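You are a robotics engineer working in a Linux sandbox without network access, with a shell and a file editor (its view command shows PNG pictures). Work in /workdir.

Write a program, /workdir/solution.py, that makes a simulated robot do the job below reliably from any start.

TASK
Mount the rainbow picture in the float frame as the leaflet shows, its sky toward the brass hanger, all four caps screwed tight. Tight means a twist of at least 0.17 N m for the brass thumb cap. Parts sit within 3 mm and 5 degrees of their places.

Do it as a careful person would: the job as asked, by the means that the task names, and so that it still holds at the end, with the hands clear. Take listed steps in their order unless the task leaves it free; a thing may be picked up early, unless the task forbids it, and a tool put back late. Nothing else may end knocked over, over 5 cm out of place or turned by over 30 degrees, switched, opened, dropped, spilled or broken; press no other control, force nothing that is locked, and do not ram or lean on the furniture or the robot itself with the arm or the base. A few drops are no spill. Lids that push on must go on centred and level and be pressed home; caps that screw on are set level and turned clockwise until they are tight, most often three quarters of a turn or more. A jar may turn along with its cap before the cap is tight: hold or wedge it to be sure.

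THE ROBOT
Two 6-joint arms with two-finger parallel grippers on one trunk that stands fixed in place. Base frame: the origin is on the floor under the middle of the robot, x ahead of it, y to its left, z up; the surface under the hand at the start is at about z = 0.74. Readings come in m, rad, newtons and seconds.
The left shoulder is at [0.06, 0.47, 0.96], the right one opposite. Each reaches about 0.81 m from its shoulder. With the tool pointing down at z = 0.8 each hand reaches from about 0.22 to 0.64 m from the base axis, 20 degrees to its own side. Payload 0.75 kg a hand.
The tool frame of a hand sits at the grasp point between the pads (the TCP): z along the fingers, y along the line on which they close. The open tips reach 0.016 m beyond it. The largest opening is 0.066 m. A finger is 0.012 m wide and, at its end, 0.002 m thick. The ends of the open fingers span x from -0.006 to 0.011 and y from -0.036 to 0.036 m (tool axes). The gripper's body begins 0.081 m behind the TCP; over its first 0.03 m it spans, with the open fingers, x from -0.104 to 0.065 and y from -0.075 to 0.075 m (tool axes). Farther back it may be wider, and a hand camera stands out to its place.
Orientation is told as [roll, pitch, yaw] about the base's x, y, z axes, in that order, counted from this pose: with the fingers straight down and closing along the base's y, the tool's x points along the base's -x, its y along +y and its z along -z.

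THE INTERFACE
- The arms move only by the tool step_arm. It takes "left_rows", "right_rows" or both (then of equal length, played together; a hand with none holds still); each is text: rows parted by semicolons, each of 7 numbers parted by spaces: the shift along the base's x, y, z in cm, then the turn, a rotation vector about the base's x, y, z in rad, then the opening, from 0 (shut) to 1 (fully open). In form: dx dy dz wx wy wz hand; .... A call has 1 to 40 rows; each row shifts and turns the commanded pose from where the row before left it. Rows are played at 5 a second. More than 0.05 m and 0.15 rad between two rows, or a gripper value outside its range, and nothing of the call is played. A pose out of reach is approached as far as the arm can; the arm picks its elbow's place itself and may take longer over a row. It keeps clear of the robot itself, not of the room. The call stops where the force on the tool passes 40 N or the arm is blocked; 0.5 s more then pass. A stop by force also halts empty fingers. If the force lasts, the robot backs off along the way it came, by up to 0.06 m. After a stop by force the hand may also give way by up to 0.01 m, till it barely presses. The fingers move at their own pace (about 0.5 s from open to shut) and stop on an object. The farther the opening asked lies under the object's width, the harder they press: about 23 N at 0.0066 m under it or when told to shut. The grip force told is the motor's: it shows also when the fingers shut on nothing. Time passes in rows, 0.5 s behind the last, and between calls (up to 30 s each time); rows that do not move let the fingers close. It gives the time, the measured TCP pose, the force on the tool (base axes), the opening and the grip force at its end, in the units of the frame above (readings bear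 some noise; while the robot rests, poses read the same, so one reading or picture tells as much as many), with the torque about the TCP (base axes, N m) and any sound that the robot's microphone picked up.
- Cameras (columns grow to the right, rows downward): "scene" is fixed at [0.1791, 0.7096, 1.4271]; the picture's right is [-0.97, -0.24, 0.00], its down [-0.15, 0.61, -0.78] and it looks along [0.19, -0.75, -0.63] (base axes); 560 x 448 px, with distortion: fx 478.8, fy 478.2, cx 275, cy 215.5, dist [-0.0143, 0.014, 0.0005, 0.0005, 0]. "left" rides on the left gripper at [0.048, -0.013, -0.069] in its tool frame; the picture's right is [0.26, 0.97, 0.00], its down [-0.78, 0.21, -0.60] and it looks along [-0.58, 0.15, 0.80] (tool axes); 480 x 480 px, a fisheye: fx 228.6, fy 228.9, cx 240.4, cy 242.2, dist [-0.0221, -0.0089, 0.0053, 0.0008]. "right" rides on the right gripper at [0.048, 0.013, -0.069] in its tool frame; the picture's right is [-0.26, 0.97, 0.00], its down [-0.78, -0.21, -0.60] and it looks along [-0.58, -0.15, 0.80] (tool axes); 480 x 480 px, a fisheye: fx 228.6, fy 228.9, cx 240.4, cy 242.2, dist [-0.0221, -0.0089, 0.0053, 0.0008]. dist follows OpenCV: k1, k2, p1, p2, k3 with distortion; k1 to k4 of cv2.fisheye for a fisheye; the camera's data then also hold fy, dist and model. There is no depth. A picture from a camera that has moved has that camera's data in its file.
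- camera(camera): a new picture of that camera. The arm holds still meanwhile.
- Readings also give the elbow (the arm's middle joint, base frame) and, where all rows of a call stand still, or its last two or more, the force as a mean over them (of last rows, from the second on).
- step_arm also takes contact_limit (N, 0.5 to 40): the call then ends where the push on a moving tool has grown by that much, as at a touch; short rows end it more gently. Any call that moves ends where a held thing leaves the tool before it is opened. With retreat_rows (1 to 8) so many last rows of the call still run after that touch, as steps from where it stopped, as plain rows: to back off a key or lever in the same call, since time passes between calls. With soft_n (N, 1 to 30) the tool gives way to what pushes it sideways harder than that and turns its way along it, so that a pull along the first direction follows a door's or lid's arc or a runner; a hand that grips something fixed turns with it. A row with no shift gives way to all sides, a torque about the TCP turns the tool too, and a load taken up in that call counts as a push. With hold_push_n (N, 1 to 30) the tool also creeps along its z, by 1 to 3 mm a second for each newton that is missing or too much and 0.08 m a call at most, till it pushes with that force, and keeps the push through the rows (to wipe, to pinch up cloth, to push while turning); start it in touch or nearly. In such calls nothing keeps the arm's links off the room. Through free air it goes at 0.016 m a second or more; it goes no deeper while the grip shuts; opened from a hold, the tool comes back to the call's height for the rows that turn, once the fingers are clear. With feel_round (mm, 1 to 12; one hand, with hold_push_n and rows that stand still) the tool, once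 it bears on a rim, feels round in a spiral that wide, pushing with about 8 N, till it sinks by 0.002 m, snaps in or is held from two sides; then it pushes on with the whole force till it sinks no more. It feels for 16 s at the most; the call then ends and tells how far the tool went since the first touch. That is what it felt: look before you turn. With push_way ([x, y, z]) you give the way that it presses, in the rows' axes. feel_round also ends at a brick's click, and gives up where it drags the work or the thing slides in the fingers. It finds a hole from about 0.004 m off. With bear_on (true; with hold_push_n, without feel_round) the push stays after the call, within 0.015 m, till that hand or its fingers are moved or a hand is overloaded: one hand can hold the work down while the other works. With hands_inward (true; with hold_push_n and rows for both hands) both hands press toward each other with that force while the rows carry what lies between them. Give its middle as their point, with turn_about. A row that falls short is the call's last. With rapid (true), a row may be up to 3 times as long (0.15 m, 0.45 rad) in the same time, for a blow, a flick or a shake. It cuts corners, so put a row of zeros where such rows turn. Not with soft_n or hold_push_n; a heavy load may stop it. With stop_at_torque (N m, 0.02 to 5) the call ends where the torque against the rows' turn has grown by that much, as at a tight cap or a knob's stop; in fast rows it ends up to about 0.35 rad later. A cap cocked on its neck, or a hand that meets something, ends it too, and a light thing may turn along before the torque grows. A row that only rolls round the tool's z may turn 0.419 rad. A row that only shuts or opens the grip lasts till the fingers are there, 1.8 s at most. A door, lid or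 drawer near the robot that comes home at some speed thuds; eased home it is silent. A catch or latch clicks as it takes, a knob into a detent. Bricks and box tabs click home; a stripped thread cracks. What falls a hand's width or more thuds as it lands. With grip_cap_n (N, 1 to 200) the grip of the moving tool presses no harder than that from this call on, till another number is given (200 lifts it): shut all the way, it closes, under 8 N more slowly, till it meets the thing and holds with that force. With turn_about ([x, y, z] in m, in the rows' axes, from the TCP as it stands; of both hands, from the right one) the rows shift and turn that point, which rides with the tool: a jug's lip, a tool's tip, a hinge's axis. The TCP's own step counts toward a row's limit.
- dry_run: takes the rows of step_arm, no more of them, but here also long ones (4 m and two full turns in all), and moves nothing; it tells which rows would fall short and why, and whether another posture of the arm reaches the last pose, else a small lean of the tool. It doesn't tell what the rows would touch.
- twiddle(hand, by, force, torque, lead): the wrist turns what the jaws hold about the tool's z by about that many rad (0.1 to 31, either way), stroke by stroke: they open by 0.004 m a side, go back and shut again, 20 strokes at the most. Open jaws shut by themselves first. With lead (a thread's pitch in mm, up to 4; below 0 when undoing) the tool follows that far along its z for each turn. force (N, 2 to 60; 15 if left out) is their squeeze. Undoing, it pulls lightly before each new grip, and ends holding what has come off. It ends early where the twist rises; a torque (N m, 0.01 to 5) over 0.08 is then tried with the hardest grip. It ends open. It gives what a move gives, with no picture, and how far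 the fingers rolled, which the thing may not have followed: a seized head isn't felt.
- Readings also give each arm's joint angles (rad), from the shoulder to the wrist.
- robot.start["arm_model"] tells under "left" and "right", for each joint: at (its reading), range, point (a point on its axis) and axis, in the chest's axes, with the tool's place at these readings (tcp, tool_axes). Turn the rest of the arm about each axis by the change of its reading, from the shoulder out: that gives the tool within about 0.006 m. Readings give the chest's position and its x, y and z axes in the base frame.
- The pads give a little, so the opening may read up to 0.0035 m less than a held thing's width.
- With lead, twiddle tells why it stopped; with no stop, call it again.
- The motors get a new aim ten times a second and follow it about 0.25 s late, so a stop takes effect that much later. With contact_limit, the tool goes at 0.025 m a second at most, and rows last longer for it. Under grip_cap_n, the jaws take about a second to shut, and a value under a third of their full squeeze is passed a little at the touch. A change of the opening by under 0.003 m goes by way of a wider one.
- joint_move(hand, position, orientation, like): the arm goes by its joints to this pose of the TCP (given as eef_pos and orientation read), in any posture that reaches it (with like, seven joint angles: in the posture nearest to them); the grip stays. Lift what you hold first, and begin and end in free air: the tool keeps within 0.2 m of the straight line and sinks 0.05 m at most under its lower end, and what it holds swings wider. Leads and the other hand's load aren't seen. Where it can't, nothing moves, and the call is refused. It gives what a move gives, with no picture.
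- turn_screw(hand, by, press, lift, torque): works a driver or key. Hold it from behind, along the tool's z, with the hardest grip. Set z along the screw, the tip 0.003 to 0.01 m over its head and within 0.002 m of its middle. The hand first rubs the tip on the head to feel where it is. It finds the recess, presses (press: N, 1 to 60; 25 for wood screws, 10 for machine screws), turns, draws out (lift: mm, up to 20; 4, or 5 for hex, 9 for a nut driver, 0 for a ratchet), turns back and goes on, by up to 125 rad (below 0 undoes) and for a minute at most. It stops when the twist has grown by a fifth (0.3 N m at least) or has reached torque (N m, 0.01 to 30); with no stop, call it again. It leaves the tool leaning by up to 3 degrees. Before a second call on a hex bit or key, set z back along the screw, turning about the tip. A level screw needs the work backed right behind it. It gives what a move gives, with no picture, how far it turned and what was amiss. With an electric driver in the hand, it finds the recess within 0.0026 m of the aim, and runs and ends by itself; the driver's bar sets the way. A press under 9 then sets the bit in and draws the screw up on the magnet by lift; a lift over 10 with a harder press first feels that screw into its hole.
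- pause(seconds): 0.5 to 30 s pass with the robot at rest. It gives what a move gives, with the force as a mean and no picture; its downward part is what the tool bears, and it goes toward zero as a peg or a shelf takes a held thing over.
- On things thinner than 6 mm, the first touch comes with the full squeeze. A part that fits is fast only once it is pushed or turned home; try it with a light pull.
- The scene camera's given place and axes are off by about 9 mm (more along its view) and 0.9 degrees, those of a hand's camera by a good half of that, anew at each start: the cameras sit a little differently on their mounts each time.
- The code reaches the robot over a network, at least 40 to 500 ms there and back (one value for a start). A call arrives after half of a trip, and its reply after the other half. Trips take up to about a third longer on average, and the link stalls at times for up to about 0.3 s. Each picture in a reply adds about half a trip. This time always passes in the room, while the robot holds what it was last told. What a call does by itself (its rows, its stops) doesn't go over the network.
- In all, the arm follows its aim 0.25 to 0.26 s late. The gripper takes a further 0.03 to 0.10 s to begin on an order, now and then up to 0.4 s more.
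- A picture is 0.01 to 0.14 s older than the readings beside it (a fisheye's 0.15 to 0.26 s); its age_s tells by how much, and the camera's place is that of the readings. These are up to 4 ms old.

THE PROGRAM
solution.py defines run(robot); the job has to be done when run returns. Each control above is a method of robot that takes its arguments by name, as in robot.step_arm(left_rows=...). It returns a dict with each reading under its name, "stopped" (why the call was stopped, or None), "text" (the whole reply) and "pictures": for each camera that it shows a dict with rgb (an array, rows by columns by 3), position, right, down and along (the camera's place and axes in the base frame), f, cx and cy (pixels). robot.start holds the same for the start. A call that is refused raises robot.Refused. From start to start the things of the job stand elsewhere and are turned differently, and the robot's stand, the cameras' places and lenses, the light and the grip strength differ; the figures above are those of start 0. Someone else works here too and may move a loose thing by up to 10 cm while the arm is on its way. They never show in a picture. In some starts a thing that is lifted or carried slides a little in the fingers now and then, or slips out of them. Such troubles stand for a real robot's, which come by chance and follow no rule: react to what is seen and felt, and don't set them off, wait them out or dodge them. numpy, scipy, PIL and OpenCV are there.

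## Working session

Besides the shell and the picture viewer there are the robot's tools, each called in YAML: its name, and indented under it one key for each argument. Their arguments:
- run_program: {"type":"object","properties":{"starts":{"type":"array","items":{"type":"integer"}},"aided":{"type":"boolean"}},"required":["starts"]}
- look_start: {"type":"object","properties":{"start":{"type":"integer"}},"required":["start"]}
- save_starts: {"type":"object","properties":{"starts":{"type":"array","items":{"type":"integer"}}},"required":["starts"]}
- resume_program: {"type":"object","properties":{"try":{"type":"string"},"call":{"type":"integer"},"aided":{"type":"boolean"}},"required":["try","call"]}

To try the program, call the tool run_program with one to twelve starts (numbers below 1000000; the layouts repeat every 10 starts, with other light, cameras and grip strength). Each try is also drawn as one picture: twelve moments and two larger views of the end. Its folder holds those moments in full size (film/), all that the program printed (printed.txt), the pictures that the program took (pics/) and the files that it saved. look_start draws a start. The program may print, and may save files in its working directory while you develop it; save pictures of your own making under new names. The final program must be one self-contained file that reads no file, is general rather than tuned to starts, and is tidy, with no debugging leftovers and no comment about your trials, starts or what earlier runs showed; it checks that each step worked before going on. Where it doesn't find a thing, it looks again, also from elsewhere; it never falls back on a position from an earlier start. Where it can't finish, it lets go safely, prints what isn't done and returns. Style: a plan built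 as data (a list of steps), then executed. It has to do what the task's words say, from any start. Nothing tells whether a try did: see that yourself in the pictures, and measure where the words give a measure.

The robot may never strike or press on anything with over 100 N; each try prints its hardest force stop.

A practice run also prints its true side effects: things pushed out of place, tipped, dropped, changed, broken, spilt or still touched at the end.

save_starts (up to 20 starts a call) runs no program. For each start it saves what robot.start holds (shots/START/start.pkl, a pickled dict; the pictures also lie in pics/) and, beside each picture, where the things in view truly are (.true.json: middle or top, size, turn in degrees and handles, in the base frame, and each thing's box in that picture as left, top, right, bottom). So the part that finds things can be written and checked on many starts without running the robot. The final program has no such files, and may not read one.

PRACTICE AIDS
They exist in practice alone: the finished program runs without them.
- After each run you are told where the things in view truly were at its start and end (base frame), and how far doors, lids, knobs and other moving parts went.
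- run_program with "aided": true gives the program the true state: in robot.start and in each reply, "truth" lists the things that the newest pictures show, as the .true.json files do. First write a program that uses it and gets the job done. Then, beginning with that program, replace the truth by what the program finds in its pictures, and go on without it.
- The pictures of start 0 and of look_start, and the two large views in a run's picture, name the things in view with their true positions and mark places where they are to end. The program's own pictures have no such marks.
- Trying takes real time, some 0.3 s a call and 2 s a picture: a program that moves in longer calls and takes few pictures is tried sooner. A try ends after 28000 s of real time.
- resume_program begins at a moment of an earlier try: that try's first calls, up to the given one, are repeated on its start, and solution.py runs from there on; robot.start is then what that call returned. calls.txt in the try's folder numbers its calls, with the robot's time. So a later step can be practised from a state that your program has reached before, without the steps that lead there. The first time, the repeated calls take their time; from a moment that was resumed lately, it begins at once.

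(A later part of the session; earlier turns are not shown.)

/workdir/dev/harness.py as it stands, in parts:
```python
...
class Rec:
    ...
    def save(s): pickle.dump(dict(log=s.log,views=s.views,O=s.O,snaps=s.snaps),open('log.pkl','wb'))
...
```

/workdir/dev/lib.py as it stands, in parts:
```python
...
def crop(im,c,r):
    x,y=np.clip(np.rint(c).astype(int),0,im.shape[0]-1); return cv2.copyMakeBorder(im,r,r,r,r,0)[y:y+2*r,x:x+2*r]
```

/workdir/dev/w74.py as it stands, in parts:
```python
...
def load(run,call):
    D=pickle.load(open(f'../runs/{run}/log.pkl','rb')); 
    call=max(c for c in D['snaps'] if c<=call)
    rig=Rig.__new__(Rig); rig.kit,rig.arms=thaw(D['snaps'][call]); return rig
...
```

View /workdir/runs/019_start200/film.png

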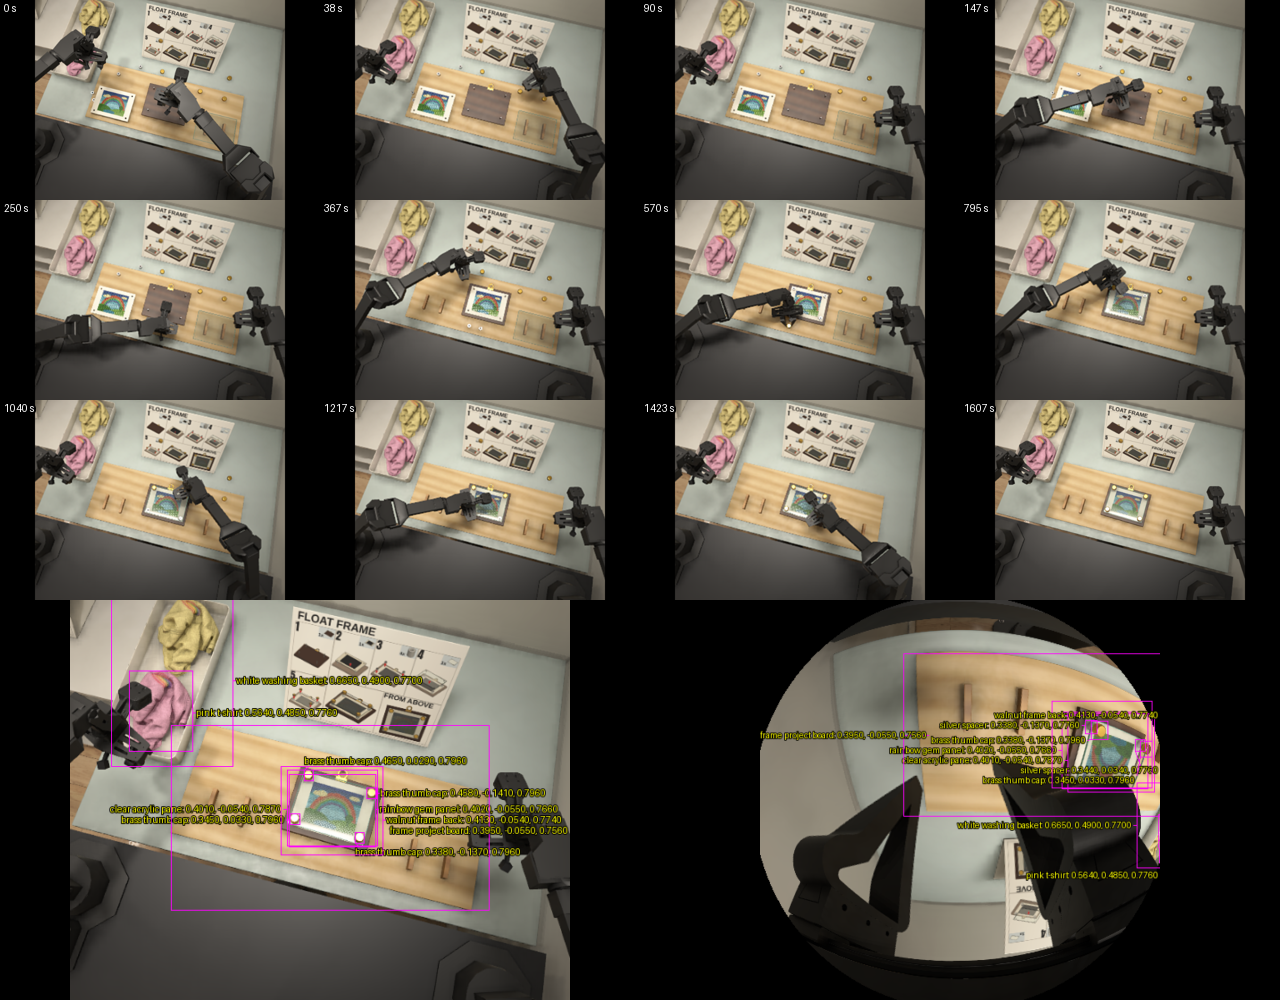

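```bash
cd /workdir; ls runs/019_start200 runs/019_start200/film; ls runs/019_start200/pics | tail -12; cat dev/scr.py; tail -30 runs/019_start200/calls.txt | cut -c1-260
```

```text
runs/019_start200:
calls.txt
film
film.png
pics
printed.txt
solution.py

runs/019_start200/film:
00_0s.png
01_38s.png
02_90s.png
03_147s.png
04_250s.png
05_367s.png
06_570s.png
07_795s.png
08_1040s.png
09_1217s.png
10_1423s.png
11_1607s.png
777_right.json
777_right.png
779_right.json
779_right.png
784_right.json
784_right.png
786_right.json
786_right.png
788_right.json
788_right.png
793_right.json
793_right.png
import glob,sys,re
for d in sorted(glob.glob('/workdir/runs/'+sys.argv[1])):
    for l in open(d+'/out.txt'):
        w=l.split()
        if 'screwing' in l: head=w[2][0]+' '+w[3]+' '+w[4]; tw=[]
        if ' air ' in l: a=[x.split('/') for x in w if x.count('/')==2]; air=sum(float(x[1]) for x in a)/len(a); d0=a[0][0]
        if ' twist ' in l: a=[x.split('/') for x in w if x.count('/')==2]; tw.append('%s/%.0f%s'%(a[-1][0],max(float(x[1]) for x in a)-air,'!'*(len(a)<3 or float(a[-1][2])<20.8)))
        if ' tight ' in l: print(d.split('start')[1],head,'air %.0f'%air,d0,*tw,w[2][0],w[3])
711 1567.3 s camera
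712 1568.7 s step_arm
713 1569.9 s step_arm
714 1571.2 s step_arm
715 1573.8 s step_arm
716 1574.2 s camera
717 1576.4 s step_arm
718 1576.8 s camera
719 1579.0 s step_arm
720 1579.3 s camera
721 1581.5 s step_arm
722 1581.8 s camera
723 1583.3 s step_arm
724 1584.6 s step_arm
725 1585.8 s step_arm
726 1587.0 s step_arm
727 1587.3 s camera
728 1591.2 s step_arm
729 1591.5 s camera
730 1593.8 s step_arm
731 1594.1 s camera
732 1595.5 s step_arm
733 1596.8 s step_arm
734 1598.0 s step_arm
735 1599.2 s step_arm
736 1599.5 s camera
737 1601.5 s step_arm
738 1602.6 s step_arm
739 1603.6 s step_arm
740 1607.2 s step_arm
```

```bash
cd /workdir && cat src/80_screw.py src/90_plan.py
```

```text
# ---------------------------------------------------------------- screwing the caps

SCREW_OPENING, TIGHT_TWIST, SHORT_STROKE = 0.042, 0.17, 0.72


def screwing_pose(centre, yaw, lean):
    return pose(centre, turn(Z * yaw)) @ inverse(shifted(grasp(Cap, lean), -X * 0.0012))


def best_stroke(rig, cap):
    """The arm, its lean, the middle yaw and the sweep of the best stroke on this cap."""
    options = []
    for arm, lean in itertools.product(rig.arms, (0.0, 0.2, 0.35, 0.5, 0.65, 0.8)):
        radial, centre = bearing(cap.place - arm.root), np.r_[cap.place[:2], Cap.seat]

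        def free(swing):
            T = screwing_pose(centre, radial + swing, lean)
            return arm.room(T) > 0.12 and strain(rig, arm, T, SCREW_OPENING, [cap]) < SQUEEZE_COST

        ends = [max([0, *itertools.takewhile(free, way * np.arange(0.0, 2.8, 0.1))], key=abs) for way in (1, -1)]
        options.append(((ends[0] - ends[1]) * (1 - 0.7 * lean), arm, lean, radial + np.mean(ends), ends[0] - ends[1]))
    worth, *stroke = max(options, key=lambda option: option[0])
    if worth < 0.2:
        raise Trouble("a cap is out of reach")
    return stroke


class Screwing:
    """A hand at work on the cap of one stud. Its yaw falls as it turns the cap clockwise."""

    def __init__(self, rig, index):
        self.rig, self.index, self.back, self.cap = rig, index, rig.kit.back, rig.kit.back.on_stud(Cap, index)
        self.arm, self.lean, self.middle, self.sweep = best_stroke(rig, self.cap)
        self.yaw = None

    def pose(self, yaw):
        height = np.interp(self.cap.turned, (0, Cap.thread), (Cap.rest, Cap.seat))
        return screwing_pose(self.back.stud(self.index, height), yaw, self.lean)

    def swing(self, yaw, *shifts):
        """Turns the hand about the cap to this yaw, going over from the first shift to the second."""
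        stages = zip(np.linspace(self.yaw, yaw, 16), np.linspace(*shifts, 16))
        self.rig.move(self.arm, *[shifted(self.pose(yaw), shift) for yaw, shift in stages][1:], pace=FAST)
        self.yaw = yaw

    def surround(self, yaw):
        """Brings the open jaws round the cap at this yaw."""
        if self.yaw is None:
            self.rig.clear_way(self.arm)
            approach(self.rig, self.arm, lambda: self.pose(yaw), SCREW_OPENING)
            self.yaw = yaw
        else:
            self.swing(yaw, Z * 0.004, 0.0)
            close_in(self.rig, self.arm, lambda: self.pose(yaw))

    @contextlib.contextmanager
    def gripped(self, yaw):
        """Holds the cap, from this yaw on, for one stroke, which may shove the frame."""
        self.surround(yaw)
        self.rig.grip(self.arm, 0.0)
        self.back.play = SHOVE
        if not holding(self.arm, Cap, pose()):
            if self.cap.turned > 2 * np.pi:
                raise Trouble("the jaws missed a cap")
            del self.back.mounted[self.cap]
            lose(self.rig, self.arm, self.cap, self.back.stud(self.index), "was not caught on its stud")
        yield
        self.rig.grip(self.arm, SCREW_OPENING)

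    def run_down(self):
        """Turns the cap down its thread in long strokes, each of which draws the frame a little toward its place."""
        count = int(np.ceil((Cap.thread - self.cap.turned) / self.sweep - 0.01))
        for left in range(count, 0, -1):
            stroke = (Cap.thread - self.cap.turned) / left
            with self.gripped(self.middle + stroke / 2):
                homeward = np.clip(STUDS[self.index] - self.back.stud(self.index, 0.0), -0.0015, 0.0015)
                self.swing(self.yaw - stroke, 0.0, homeward + Z * (Cap.seat - Cap.rest) * stroke / Cap.thread)
                self.cap.turned += stroke

    def twist(self):
        """The twist against the hand: told by its last joint alone, unless it leans far."""
        along = forward(self.arm.hand, self.arm.reading)[:3, 2]
        return self.arm.torque @ (-along / np.cos(self.lean) if self.lean < 0.45 else Z)

    def wrench(self, limit=np.inf):
        """Makes a short stroke in three pushes, or till the twist passes the limit. Returns the twist after each."""
        twists = []
        for yaws in self.yaw - np.arange(1, 7).reshape(3, 2) * SHORT_STROKE / 6:
            whole = self.rig.follow(self.arm, [(self.pose(yaw), self.arm.opening) for yaw in yaws])
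            self.yaw = yaws[-1]
            twists.append(self.twist())
            if not whole or twists[-1] > limit or self.arm.width < 2 * Cap.radius - 0.003:
                break
        return twists

    def tighten(self):
        """Returns whether the cap has stood the twist three times, or twice its double, beyond what empty jaws feel.

        The pads slip on a tight cap and shove it aside, so the strokes are short and come from all sides.
        """
        self.surround(self.middle + SHORT_STROKE / 2)
        friction, stood = np.mean(self.wrench()), 0
        spread = max(0.0, self.sweep - SHORT_STROKE) * (0.2 if self.lean else 0.48)
        for stroke in range(10):
            with self.gripped(self.middle + SHORT_STROKE / 2 - spread * np.sin(2.2 * stroke)):
                twist = max(self.wrench(friction + 2 * TIGHT_TWIST)) - friction
            self.rig.look(self.arm)
            stood += 1.5 if twist > 2 * TIGHT_TWIST else twist > TIGHT_TWIST
            if stood >= 3:
                return True
        return False


def screw_cap(rig, index):
    """Puts a cap on a stud and screws it tight."""
    mount_part(rig, Cap, index)
    screwing = Screwing(rig, index)
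    screwing.run_down()
    if not screwing.tighten():
        print("A cap is screwed down, but the fingers slip on it before the full twist is felt.")
    rig.move(screwing.arm, aloft(screwing.arm.T))


# ---------------------------------------------------------------- the plan

CORNERS = ("top left", "top right", "bottom left", "bottom right")
PLAN = [
    ("find the frame", find_frame),
    ("find the parts", take_stock),
    ("check which way the picture lies", check_sky),
    ("make room for the picture", make_room, Panel),
    ("mount the picture", mount_plate, Panel),
    ("seat the picture", seat_plate, Panel),
    *((f"put on the {corner} spacer", mount_part, Spacer, index) for index, corner in enumerate(CORNERS)),
    ("make room for the pane", make_room, Pane),
    ("mount the pane", mount_plate, Pane),
    ("seat the pane", seat_plate, Pane),
    *((f"screw on the {corner} cap", screw_cap, index) for index, corner in enumerate(CORNERS)),
]
ATTEMPTS = 7


def let_go(rig):
    """Puts down whatever is held, and lifts the hands clear."""
    for arm in sorted(rig.arms, key=lambda arm: arm.load is None):
        with contextlib.suppress(*rig.mishaps):
            if isinstance(arm.load, Plate):
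                lay_back(rig, arm)
            elif arm.load:
                put_down(rig, arm)
            rig.grip(arm, max(arm.opening, SCREW_OPENING))
            rig.park(arm)


def perform(rig, name, action, *arguments):
    """Tries one step of the plan a few times. Returns whether it worked."""
    for _ in range(ATTEMPTS):
        try:
            find_strays(rig)
            action(rig, *arguments)
            return True
        except rig.mishaps as trouble:
            print(f"While trying to {name}: {trouble}.")
            let_go(rig)
    return False


def run(robot):
    rig = Rig(robot)
    left = list(itertools.dropwhile(lambda step: perform(rig, *step), PLAN))
    let_go(rig)
    print("Not done: " + "; ".join(step[0] for step in left) if left else "The picture is mounted.")
```

```bash
cd /workdir && cat > dev/endsheet.py <<'E'
import glob,sys,json,numpy as np,cv2
from PIL import Image,ImageDraw
runs=sorted(glob.glob('/workdir/runs/'+sys.argv[1]))
ims=[]
for d in runs:
    f=sorted(glob.glob(d+'/film/*.png'))[-1]
    im=Image.open(f).convert('RGB'); ImageDraw.Draw(im).text((5,im.height-15),d.split('/')[-1],fill=(255,255,0)); ims.append(im)
w,h=ims[0].size
print(w,h)
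S=Image.new('RGB',(w*4,h*3))
for i,im in enumerate(ims): S.paste(im,(i%4*w,i//4*h))
S.save('/workdir/dev/endsheet.png')
E
python dev/endsheet.py '019_*'; cat runs/019_start200/pics/793_right.json; cat runs/019_start2*/printed.txt | sort | uniq -c
```

```text
640 400
{"position": [0.3202, -0.0891, 0.8783], "right": [0.9519, 0.3054, 0.0249], "down": [0.2343, -0.7776, 0.5835], "along": [0.1977, -0.5495, -0.8118], "f": 228.6, "cx": 240.4, "cy": 242.2, "fy": 228.9, "dist": [-0.0221, -0.0089, 0.0053, 0.0008], "model": "fisheye", "age_s": 0.216}     12 The picture is mounted.
      1 While trying to make room for the pane: a cap was no longer in its place.
      1 While trying to make room for the picture: a spacer was no longer in its place.
      1 While trying to put on the top right spacer: a spacer was no longer in its place.
      1 While trying to screw on the bottom left cap: the right arm was held up or lost its load.
      1 While trying to screw on the bottom right cap: the right arm was held up or lost its load.
      1 While trying to screw on the top left cap: a cap did not stay where it was put.
      1 While trying to screw on the top right cap: a cap was no longer in its place.
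```

View /workdir/dev/endsheet.png

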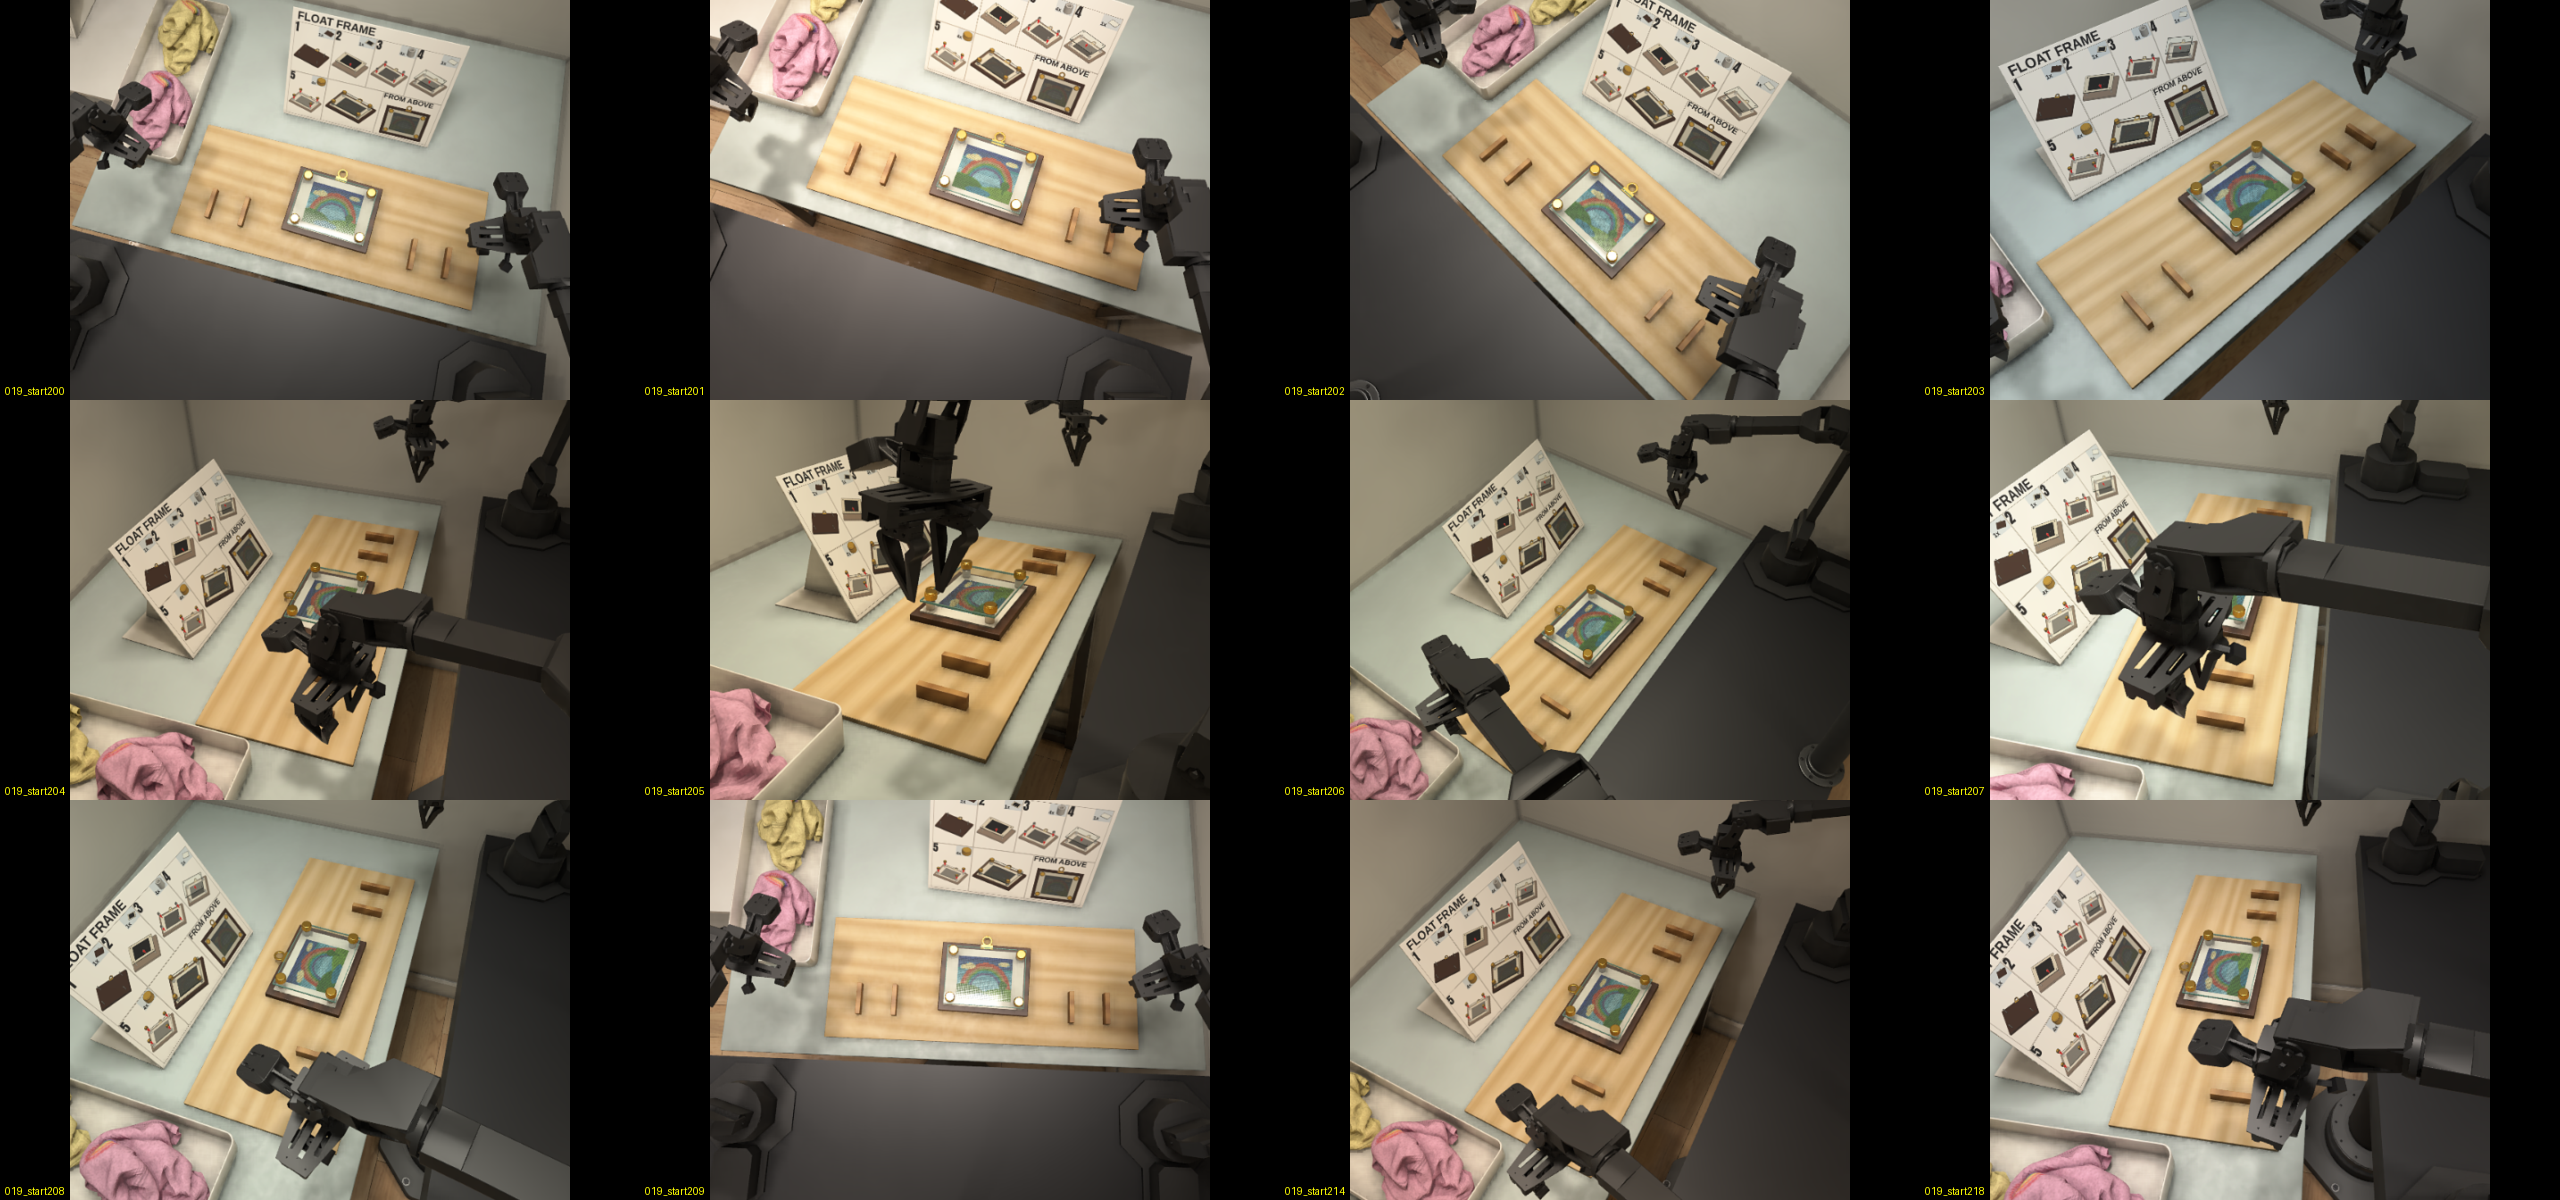

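```bash
cd /workdir && cat > dev/near.py <<'E'
import glob,sys,json,numpy as np,cv2
from PIL import Image,ImageDraw
def views(d):
    for f in sorted(glob.glob(d+'/pics/*.json'),key=lambda f:int(f.split('/')[-1].split('_')[0])):
        yield f,json.load(open(f))
def proj(c,p):
    R=np.array([c['right'],c['down'],c['along']]);v=R@(np.array(p)-c['position'])
    th=np.arctan2(np.hypot(*v[:2]),v[2]);return np.array([c['cx'],c['cy']])+c['f']*th*v[:2]/np.hypot(*v[:2]),np.linalg.norm(v),th
rows=[]
for d,p in (('019_start200',(0.458,-0.141,0.776)),('019_start209',(0.458,-0.146,0.776))):
    V=[(f,c) for f,c in views('/workdir/runs/'+d) if c.get('model')=='fisheye']
    V=V[len(V)*45//100:]
    cand=[]
    for f,c in V:
        uv,r,th=proj(c,p)
        el=np.arcsin((c['position'][2]-p[2])/r)
        if th<0.9 and r<0.2 and el<1.0 and uv[1]<260: cand.append((f,uv))
    idx=np.linspace(0,len(cand)-1,8).astype(int)
    row=[]
    for i in idx:
        f,uv=cand[i];im=Image.open(f.replace('.json','.png')).convert('RGB').crop((uv[0]-60,uv[1]-60,uv[0]+60,uv[1]+60)).resize((240,240),Image.LANCZOS)
        ImageDraw.Draw(im).text((3,3),d[-3:]+' '+f.split('/')[-1],fill=(255,0,0));row.append(np.array(im))
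    rows.append(np.hstack(row))
Image.fromarray(np.vstack(rows)).save('/workdir/dev/near.png')
E
python dev/near.py; awk '{$1="";$2="";print}' runs/019_start209/calls.txt | sort | uniq -c; awk '{$1="";$2="";print}' runs/019_start202/calls.txt | sort | uniq -c; grep -n "lost its load" -B14 -A5 src/*.py | cut -c1-170; grep -n "did not stay" -B22 -A5 src/70*.py | cut -c1-150
```

```text
    259   s camera
    480   s step_arm
    247   s camera
    460   s step_arm
src/50_rig.py-108-        return self.play({arm: [arm.aim]}, opening)
src/50_rig.py-109-
src/50_rig.py-110-    def travel(self, arm, goal, opening=None):
src/50_rig.py-111-        """Goes to a pose in free air: up, over everything on the board by the joints, and down."""
src/50_rig.py-112-        if arm.load and opening is not None:
src/50_rig.py-113-            raise Trouble(f"the {arm.hand} hand is not free")
src/50_rig.py-114-        path = straight(arm, [aloft(arm.T)])
src/50_rig.py-115-        end = arm.joints(aloft(goal))
src/50_rig.py-116-        if end is None:
src/50_rig.py-117-            raise Trouble("a pose is out of reach")
src/50_rig.py-118-        over = [aloft(arm.tool(q)) for q in np.linspace(path[-1], end, 25)[1:]]
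src/50_rig.py-119-        path = paced(arm, path + straight(arm, [*over, goal], path[-1]), FAST)
src/50_rig.py-120-        risen = np.maximum.accumulate([arm.tool(q)[2, 3] > TRAVEL_HEIGHT - 0.01 for q in path])
src/50_rig.py-121-        if not self.play({arm: path}, None if opening is None else np.where(risen, opening, arm.opening)):
src/50_rig.py:122:            raise Trouble(f"the {arm.hand} arm was held up or lost its load")
src/50_rig.py-123-        arm.settle(arm.reading)
src/50_rig.py-124-
src/50_rig.py-125-    def park(self, arm):
src/50_rig.py-126-        if np.abs(arm.aim - PARKED).max() > 0.1:
src/50_rig.py-127-            self.travel(arm, arm.tool(PARKED))
190-    for _ in range(3):
191-        rig.descend(arm, goal() @ inverse(arm.hold))
192-        watch_load(rig, arm, rig.look)
193-        if np.linalg.norm(gap(arm.load.T, goal())[:2]) < tolerance:
194-            return
195-
196-
197-def bring(rig, arm, goal):
198-    """Carries the held part to a little above the goal."""
199-    rig.clear_way(arm)
200-    rig.travel(arm, shifted(goal, Z * 0.025) @ inverse(arm.hold))
201-    watch_load(rig, arm, rig.look)
202-
203-
204-def release(rig, arm, goal):
205-    """Lets the part go, rises, and checks that it has stayed at the pose that goal() gives."""
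206-    part, arm.load = arm.load, None
207-    rig.grip(arm, clear_opening(part))
208-    rig.move(arm, aloft(arm.T), pace=FAST)
209-    view = rig.look(arm)
210-    part.T = goal()
211-    if refit(rig.kit, [view], part, 0.003) < 0.5 and not shows_at(rig, arm, part, goal):
212:        lose(rig, arm, part, part.place, "did not stay where it was put")
213-
214-
215-def set_down(rig, arm, goal):
216-    part = arm.load
217-    bring(rig, arm, goal)Traceback (most recent call last):
  File "/workdir/dev/near.py", line 21, in <module>
    f,uv=cand[i];im=Image.open(f.replace('.json','.png')).convert('RGB').crop((uv[0]-60,uv[1]-60,uv[0]+60,uv[1]+60)).resize((240,240),Image.LANCZOS)
         ~~~~^^^
IndexError: list index out of range
```

View /workdir/dev/near.png

```text
The path /workdir/dev/near.png does not exist. Please provide a valid path.
```

```bash
cd /workdir && sed -i 's/if th<0.9 and r<0.2 and el<1.0 and uv\[1\]<260/if th<1.0 and r<0.24 and el<1.15 and uv[1]<300/' dev/near.py && python dev/near.py; sed -n 1,108p src/50_rig.py; ls runs/019_start209/pics | wc -l;  ls runs/019_start209/pics | head -20
```

```text
# ---------------------------------------------------------------- moving and looking

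FAST, SLOW, CREEP = 0.036, 0.014, 0.005
ROW_TURN = 0.115
TRAVEL_HEIGHT, SHOVE = 0.095, 0.008
PARKED = np.array([0.3, -0.15, 1.95, 0.0, 1.35, 0.0])
CLEAR_SIGHT = unit(np.array([-0.2, 0.0, 1.0]))


class Trouble(Exception):
    """A step did not work out."""


def aim_axes(yaw, lean=0.0):
    """Tool axes: jaws level and across yaw; with lean above 0 the tips point along yaw, camera below."""
    return turn(Z * yaw) @ turn(-Y * lean) @ DOWN


def aloft(T):
    """The tool pose, raised till the whole hand clears everything on the board."""
    return shifted(T, Z * max(0.0, TRAVEL_HEIGHT - carry(T, hand_points(FULL_WIDTH))[:, 2].min()))


def eased(length):
    """Shares of a way, one a row, for a way that takes this many rows at full pace."""
    full = int(np.ceil(length - 0.2))
    paces = np.array([1.0] if length < 0.5 else [0.6] + [1.0] * (full - 1) + [0.45, 0.15])
    return np.cumsum(paces) / paces.sum()


def paced(arm, path, pace):
    """A joint path from the arm's aim on, cut anew into rows of at most this pace."""
    path = np.vstack([arm.aim, *path])
    poses = [forward(arm.hand, q) for q in path]
    steps = np.array([gap(a, b) for a, b in zip(poses, poses[1:])])
    lengths = np.max([np.linalg.norm(steps[:, :3], axis=1) / pace, np.abs(np.diff(path, axis=0)).max(1) / 0.16,
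                      np.linalg.norm(steps[:, 3:], axis=1) / min(ROW_TURN, pace * 8)], axis=0)
    ends = np.r_[0, np.cumsum(lengths + 1e-9)]
    return np.column_stack([np.interp(eased(ends[-1]) * ends[-1], ends, joint) for joint in path.T])


def straight(arm, goals, start=None):
    """The joint path that leads straight through these tool poses."""
    path = [arm.aim if start is None else start]
    for here, goal in zip([arm.tool(path[0]), *goals], goals):
        step = gap(here, goal)
        count = 1 + int(max(np.linalg.norm(step[:3]) / 0.012, np.linalg.norm(step[3:]) / 0.08))
        for share in np.arange(1, count + 1) / count:
            path.append(arm.joints(nudged(here, step * share), path[-1]))
            if path[-1] is None:
                raise Trouble("a pose is out of reach")
    return path[1:]


class Rig:
    """The robot, and what it knows of the kit."""

    def __init__(self, robot):
        self.robot, self.kit, self.surveys = robot, Kit(), itertools.count()
        self.mishaps = (Trouble, ValueError, robot.Refused)
        self.arms = [Arm(hand) for hand in HANDS]
        self.note(robot.start)
        for arm in self.arms:
            arm.aim = arm.reading

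    def other(self, arm):
        return self.arms[arm is self.arms[0]]

    def note(self, reply):
        for arm in self.arms:
            arm.read(reply)
        return reply

    def play(self, paths, openings=None, **options):
        """Plays joint paths together. Returns False where the robot stopped on the way."""
        count = max(map(len, paths.values()))
        paths = {arm: np.pad(path, ((0, count - len(path)), (0, 0)), "edge") for arm, path in paths.items()}
        openings = {arm: np.broadcast_to(arm.opening if openings is None else openings, count) for arm in paths}
        for part in np.array_split(np.arange(count), -(-count // 40)):
            rows = {f"{arm.hand}_rows": arm.rows(path[part], openings[arm][part]) for arm, path in paths.items()}
            reply = self.note(self.robot.step_arm(**rows, **options))
            if reply["stopped"] or "out of reach" in reply["text"]:
                for arm in paths:
                    arm.aim, arm.drift = arm.reading, np.zeros(6)
                return False
        return True

    def move(self, arm, *goals, pace=SLOW, opening=None, **options):
        return self.play({arm: paced(arm, straight(arm, goals), pace)}, opening, **options)

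    def move_both(self, goal, pace):
        """Moves each arm straight to the pose that goal(arm) gives."""
        return self.play({arm: paced(arm, straight(arm, [goal(arm)]), pace) for arm in self.arms})

    def follow(self, arm, stages):
        """Plays one row for each pair of a tool pose and an opening."""
        return self.play({arm: [straight(arm, [T])[-1] for T, _ in stages]}, [opening for _, opening in stages])

    def descend(self, arm, goal, up=Z):
        """Goes to a pose nearby, always from above, so that the joints' friction acts alike each time."""
        over = shifted(goal, up * 0.008)
        last = [straight(arm, [shifted(goal, up * height)])[-1] for height in (0.004, 0.0012, 0.0)]
        return self.play({arm: np.vstack([paced(arm, straight(arm, [over]), SLOW), last])})

    def grip(self, arm, opening):
        return self.play({arm: [arm.aim]}, opening)
524
000_left.json
000_left.png
000_right.json
000_right.png
000_scene.json
000_scene.png
004_left.json
004_left.png
006_left.json
006_left.png
009_left.json
009_left.png
011_left.json
011_left.png
014_left.json
014_left.png
016_left.json
016_left.png
020_right.json
020_right.png
```

View /workdir/dev/near.png

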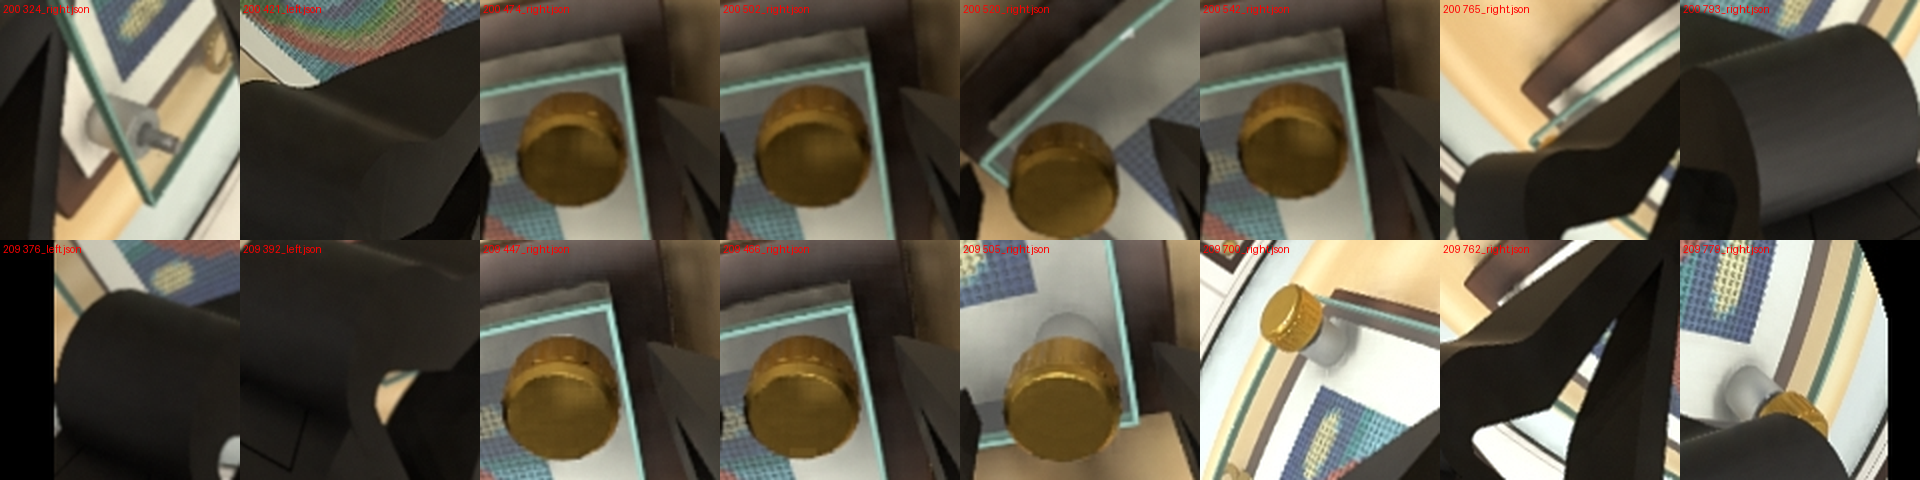

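View /workdir/runs/019_start209/film.png

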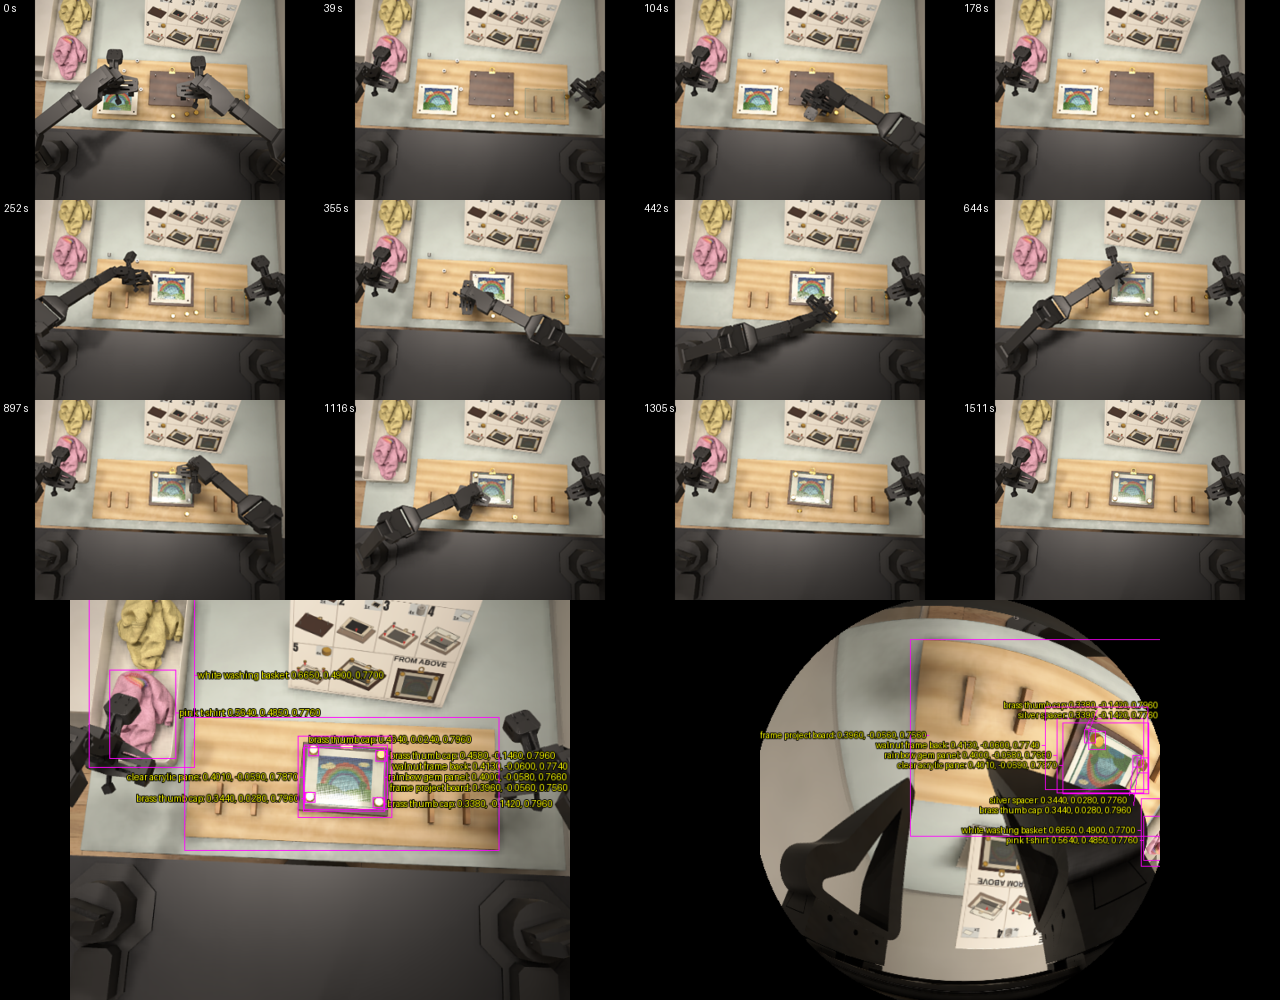

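```bash
cd /workdir && cat > dev/seq.py <<'E'
import glob,sys,json,numpy as np
from PIL import Image,ImageDraw
d='/workdir/runs/'+sys.argv[1];t0,t1=float(sys.argv[2]),float(sys.argv[3])
calls=[l.split() for l in open(d+'/calls.txt')]
cams=[(int(c[0]),float(c[1])) for c in calls if c[3]=='camera']
fs=sorted(glob.glob(d+'/pics/*.json'),key=lambda f:int(f.split('/')[-1].split('_')[0]))[3:]
assert len(fs)==len(cams),(len(fs),len(cams))
ims=[]
for f,(n,t) in zip(fs,cams):
    if t0<=t<=t1:
        c=json.load(open(f))
        if len(sys.argv)<5: print(n,t,f.split('/')[-1][:-5],np.round(c['position'],3),np.round(c['along'],2))
        im=Image.open(f[:-4]+'png').convert('RGB').resize((320,320));ImageDraw.Draw(im).text((3,3),f'{n} {t} '+f.split('/')[-1][:-5],fill=(255,255,0));ims.append(im)
if len(sys.argv)>4:
    k=6;S=Image.new('RGB',(320*k,320*(-(-len(ims)//k))))
    for i,im in enumerate(ims):S.paste(im,(i%k*320,i//k*320))
    S.save('/workdir/dev/'+sys.argv[4])
E
python dev/seq.py 019_start209 1010 1130; echo; python dev/seq.py 019_start209 1250 1380; echo; python dev/seq.py 019_start202 560 800
```

```text
492 1012.3 540_right [ 0.332 -0.226  0.899] [-0.57  0.66 -0.5 ]
495 1022.0 543_right [ 0.348 -0.484  0.898] [ 0.37  0.47 -0.8 ]
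497 1024.2 545_right [ 0.347 -0.484  0.867] [ 0.38  0.47 -0.8 ]
499 1026.4 547_right [ 0.347 -0.484  0.838] [ 0.38  0.47 -0.8 ]
502 1032.3 550_right [0.298 0.041 0.906] [ 0.54 -0.19 -0.82]
504 1033.9 552_right [0.303 0.041 0.895] [ 0.54 -0.2  -0.82]
506 1035.7 554_right [0.302 0.041 0.886] [ 0.54 -0.2  -0.82]
509 1038.1 557_right [0.302 0.041 0.923] [ 0.54 -0.19 -0.82]
512 1047.0 560_left [ 0.352 -0.018  0.94 ] [-0.09  0.6  -0.8 ]
514 1049.3 562_left [ 0.352 -0.019  0.905] [-0.09  0.6  -0.8 ]
516 1051.5 564_left [ 0.351 -0.018  0.879] [-0.09  0.6  -0.8 ]
523 1074.7 572_left [ 0.35  -0.018  0.877] [-0.09  0.6  -0.8 ]
525 1076.7 574_left [ 0.351 -0.016  0.88 ] [-0.09  0.59 -0.8 ]
532 1100.8 581_left [ 0.35  -0.017  0.876] [-0.09  0.6  -0.8 ]
534 1102.8 583_left [ 0.35  -0.017  0.88 ] [-0.09  0.59 -0.8 ]
536 1104.4 585_left [ 0.35  -0.016  0.878] [-0.09  0.6  -0.8 ]
543 1127.4 593_left [ 0.351 -0.016  0.874] [-0.09  0.6  -0.79]
545 1129.4 595_left [ 0.351 -0.018  0.879] [-0.09  0.59 -0.8 ]

612 1253.2 664_right [ 0.252 -0.082  0.874] [ 0.25  0.87 -0.43]
614 1255.5 666_right [ 0.255 -0.082  0.843] [ 0.22  0.87 -0.43]
616 1257.7 668_right [ 0.256 -0.08   0.816] [ 0.22  0.87 -0.44]
621 1266.5 673_right [ 0.217 -0.026  0.986] [ 0.5  -0.29 -0.81]
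623 1270.1 675_right [ 0.244 -0.07   0.984] [ 0.4   0.43 -0.81]
625 1273.7 677_right [ 0.3   -0.055  0.983] [-0.33  0.51 -0.8 ]
628 1292.6 680_left [0.366 0.012 0.895] [-0.82 -0.19 -0.54]
630 1296.6 682_left [0.277 0.085 0.896] [ 0.21 -0.83 -0.51]
632 1300.8 684_left [ 0.204 -0.006  0.895] [ 0.84  0.2  -0.5 ]
636 1312.5 689_right [ 0.367 -0.017  0.875] [-0.9   0.18 -0.41]
638 1314.7 691_right [ 0.369 -0.017  0.841] [-0.9   0.19 -0.4 ]
640 1316.8 693_right [ 0.369 -0.018  0.815] [-0.89  0.2  -0.4 ]
642 1318.8 695_right [ 0.369 -0.016  0.815] [-0.89  0.2  -0.41]
645 1325.1 698_right [ 0.303 -0.106  0.907] [ 0.32 -0.21 -0.92]
647 1326.7 700_right [ 0.307 -0.112  0.895] [ 0.29 -0.19 -0.94]
649 1328.5 702_right [ 0.306 -0.112  0.886] [ 0.3  -0.18 -0.94]
652 1331.1 705_right [ 0.306 -0.112  0.942] [ 0.3  -0.2  -0.94]
654 1335.7 707_right [ 0.388 -0.144  0.943] [-0.62  0.07 -0.79]
656 1337.8 709_right [ 0.388 -0.144  0.907] [-0.61  0.07 -0.79]
658 1340.0 711_right [ 0.388 -0.144  0.882] [-0.61  0.07 -0.79]
665 1363.1 718_right [ 0.387 -0.145  0.88 ] [-0.62  0.07 -0.79]
667 1365.1 720_right [ 0.389 -0.146  0.883] [-0.61  0.08 -0.79]

244 561.9 279_right [ 0.55  -0.389  0.798] [-0.28 -0.88 -0.38]
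247 571.5 282_right [0.27  0.01  0.831] [ 0.01  0.94 -0.34]
249 574.0 284_right [0.274 0.007 0.802] [ 0.    0.97 -0.24]
253 579.1 289_right [0.274 0.007 0.876] [ 0.    0.97 -0.23]
255 583.2 291_right [0.213 0.065 0.906] [ 0.76  0.28 -0.59]
257 587.4 293_right [0.287 0.037 0.904] [-0.12  0.81 -0.58]
261 597.9 297_left [0.305 0.142 0.986] [-0.28 -0.53 -0.8 ]
263 601.8 299_left [0.251 0.144 0.988] [ 0.42 -0.36 -0.84]
265 605.7 301_left [0.23  0.092 0.989] [ 0.44  0.37 -0.82]
267 618.6 304_left [0.362 0.124 0.9  ] [-0.82 -0.33 -0.46]
269 623.0 306_left [0.264 0.188 0.902] [ 0.3  -0.78 -0.54]
271 627.7 308_left [0.201 0.098 0.898] [ 0.76  0.38 -0.53]
276 648.8 313_left [0.252 0.185 0.862] [ 0.33 -0.92 -0.22]
278 651.5 316_left [0.244 0.176 0.829] [ 0.44 -0.88 -0.2 ]
280 654.0 318_left [0.247 0.177 0.801] [ 0.46 -0.87 -0.2 ]
283 662.8 321_left [0.499 0.055 0.922] [-0.31 -0.11 -0.94]
285 664.6 323_left [0.5   0.055 0.912] [-0.29 -0.11 -0.95]
287 667.0 325_left [0.499 0.055 0.911] [-0.3  -0.11 -0.95]
289 669.0 327_left [0.5   0.055 0.899] [-0.3  -0.11 -0.95]
292 672.1 330_left [0.5   0.056 0.94 ] [-0.29 -0.11 -0.95]
294 676.4 332_left [0.417 0.007 0.935] [ 0.59  0.39 -0.71]
296 678.8 334_left [0.417 0.007 0.898] [ 0.59  0.38 -0.71]
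298 681.1 336_left [0.419 0.008 0.874] [ 0.59  0.39 -0.71]
303 693.5 342_left [0.418 0.007 0.874] [ 0.59  0.38 -0.71]
305 695.7 344_left [0.416 0.01  0.874] [ 0.59  0.39 -0.71]
310 708.2 349_left [0.416 0.01  0.875] [ 0.59  0.39 -0.71]
315 720.6 354_left [0.417 0.011 0.874] [ 0.59  0.39 -0.71]
320 733.1 360_left [0.417 0.009 0.873] [ 0.59  0.39 -0.71]
325 745.7 365_left [0.418 0.01  0.872] [ 0.59  0.39 -0.71]
330 758.4 370_left [0.418 0.01  0.871] [ 0.59  0.39 -0.71]
335 771.0 376_left [0.417 0.011 0.872] [ 0.59  0.39 -0.71]
340 783.5 381_left [0.418 0.011 0.872] [ 0.58  0.39 -0.71]
342 785.8 383_left [0.415 0.012 0.871] [ 0.58  0.39 -0.71]
347 798.5 388_left [0.417 0.012 0.87 ] [ 0.59  0.39 -0.71]
```

```bash
cd /workdir && python dev/seq.py 019_start209 950 1023; sed -n '472,493p' runs/019_start209/calls.txt | tr '\n' ';'; echo;  sed -n '615,628p' runs/019_start209/calls.txt | tr '\n' ';'; python dev/seq.py 019_start209 955 1013 a.png;python dev/seq.py 019_start209 1250 1319 b.png; python dev/seq.py 019_start202 555 655 c.png
```

```text
468 954.6 515_right [ 0.488 -0.189  0.878] [-0.33  0.52 -0.79]
471 967.2 518_right [ 0.233 -0.124  0.903] [ 0.54 -0.2  -0.81]
473 969.4 520_right [ 0.235 -0.123  0.867] [ 0.54 -0.2  -0.81]
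475 971.6 522_right [ 0.235 -0.124  0.838] [ 0.54 -0.21 -0.81]
477 973.6 524_right [ 0.236 -0.124  0.84 ] [ 0.55 -0.21 -0.81]
482 979.6 529_right [ 0.276 -0.049  0.989] [ 0.46 -0.35 -0.81]
484 983.2 531_right [ 0.298 -0.095  0.983] [ 0.45  0.37 -0.81]
486 986.9 533_right [ 0.354 -0.088  0.982] [-0.25  0.55 -0.79]
488 1004.0 536_right [ 0.195 -0.136  0.9  ] [ 0.55 -0.65 -0.52]
490 1008.3 538_right [ 0.221 -0.249  0.899] [ 0.64  0.56 -0.53]
492 1012.3 540_right [ 0.332 -0.226  0.899] [-0.57  0.66 -0.5 ]
495 1022.0 543_right [ 0.348 -0.484  0.898] [ 0.37  0.47 -0.8 ]
472 969.3 s step_arm;473 969.4 s camera;474 971.5 s step_arm;475 971.6 s camera;476 973.5 s step_arm;477 973.6 s camera;478 974.7 s step_arm;479 976.9 s step_arm;480 977.9 s step_arm;481 979.5 s step_arm;482 979.6 s camera;483 983.2 s step_arm;484 983.2 s camera;485 986.8 s step_arm;486 986.9 s camera;487 1004.0 s step_arm;488 1004.0 s camera;489 1008.2 s step_arm;490 1008.3 s camera;491 1012.2 s step_arm;492 1012.3 s camera;493 1013.4 s step_arm;
615 1257.6 s step_arm;616 1257.7 s camera;617 1258.8 s step_arm;618 1261.0 s step_arm;619 1262.0 s step_arm;620 1266.4 s step_arm;621 1266.5 s camera;622 1270.0 s step_arm;623 1270.1 s camera;624 1273.6 s step_arm;625 1273.7 s camera;626 1286.5 s step_arm;627 1292.5 s step_arm;628 1292.6 s camera;
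```

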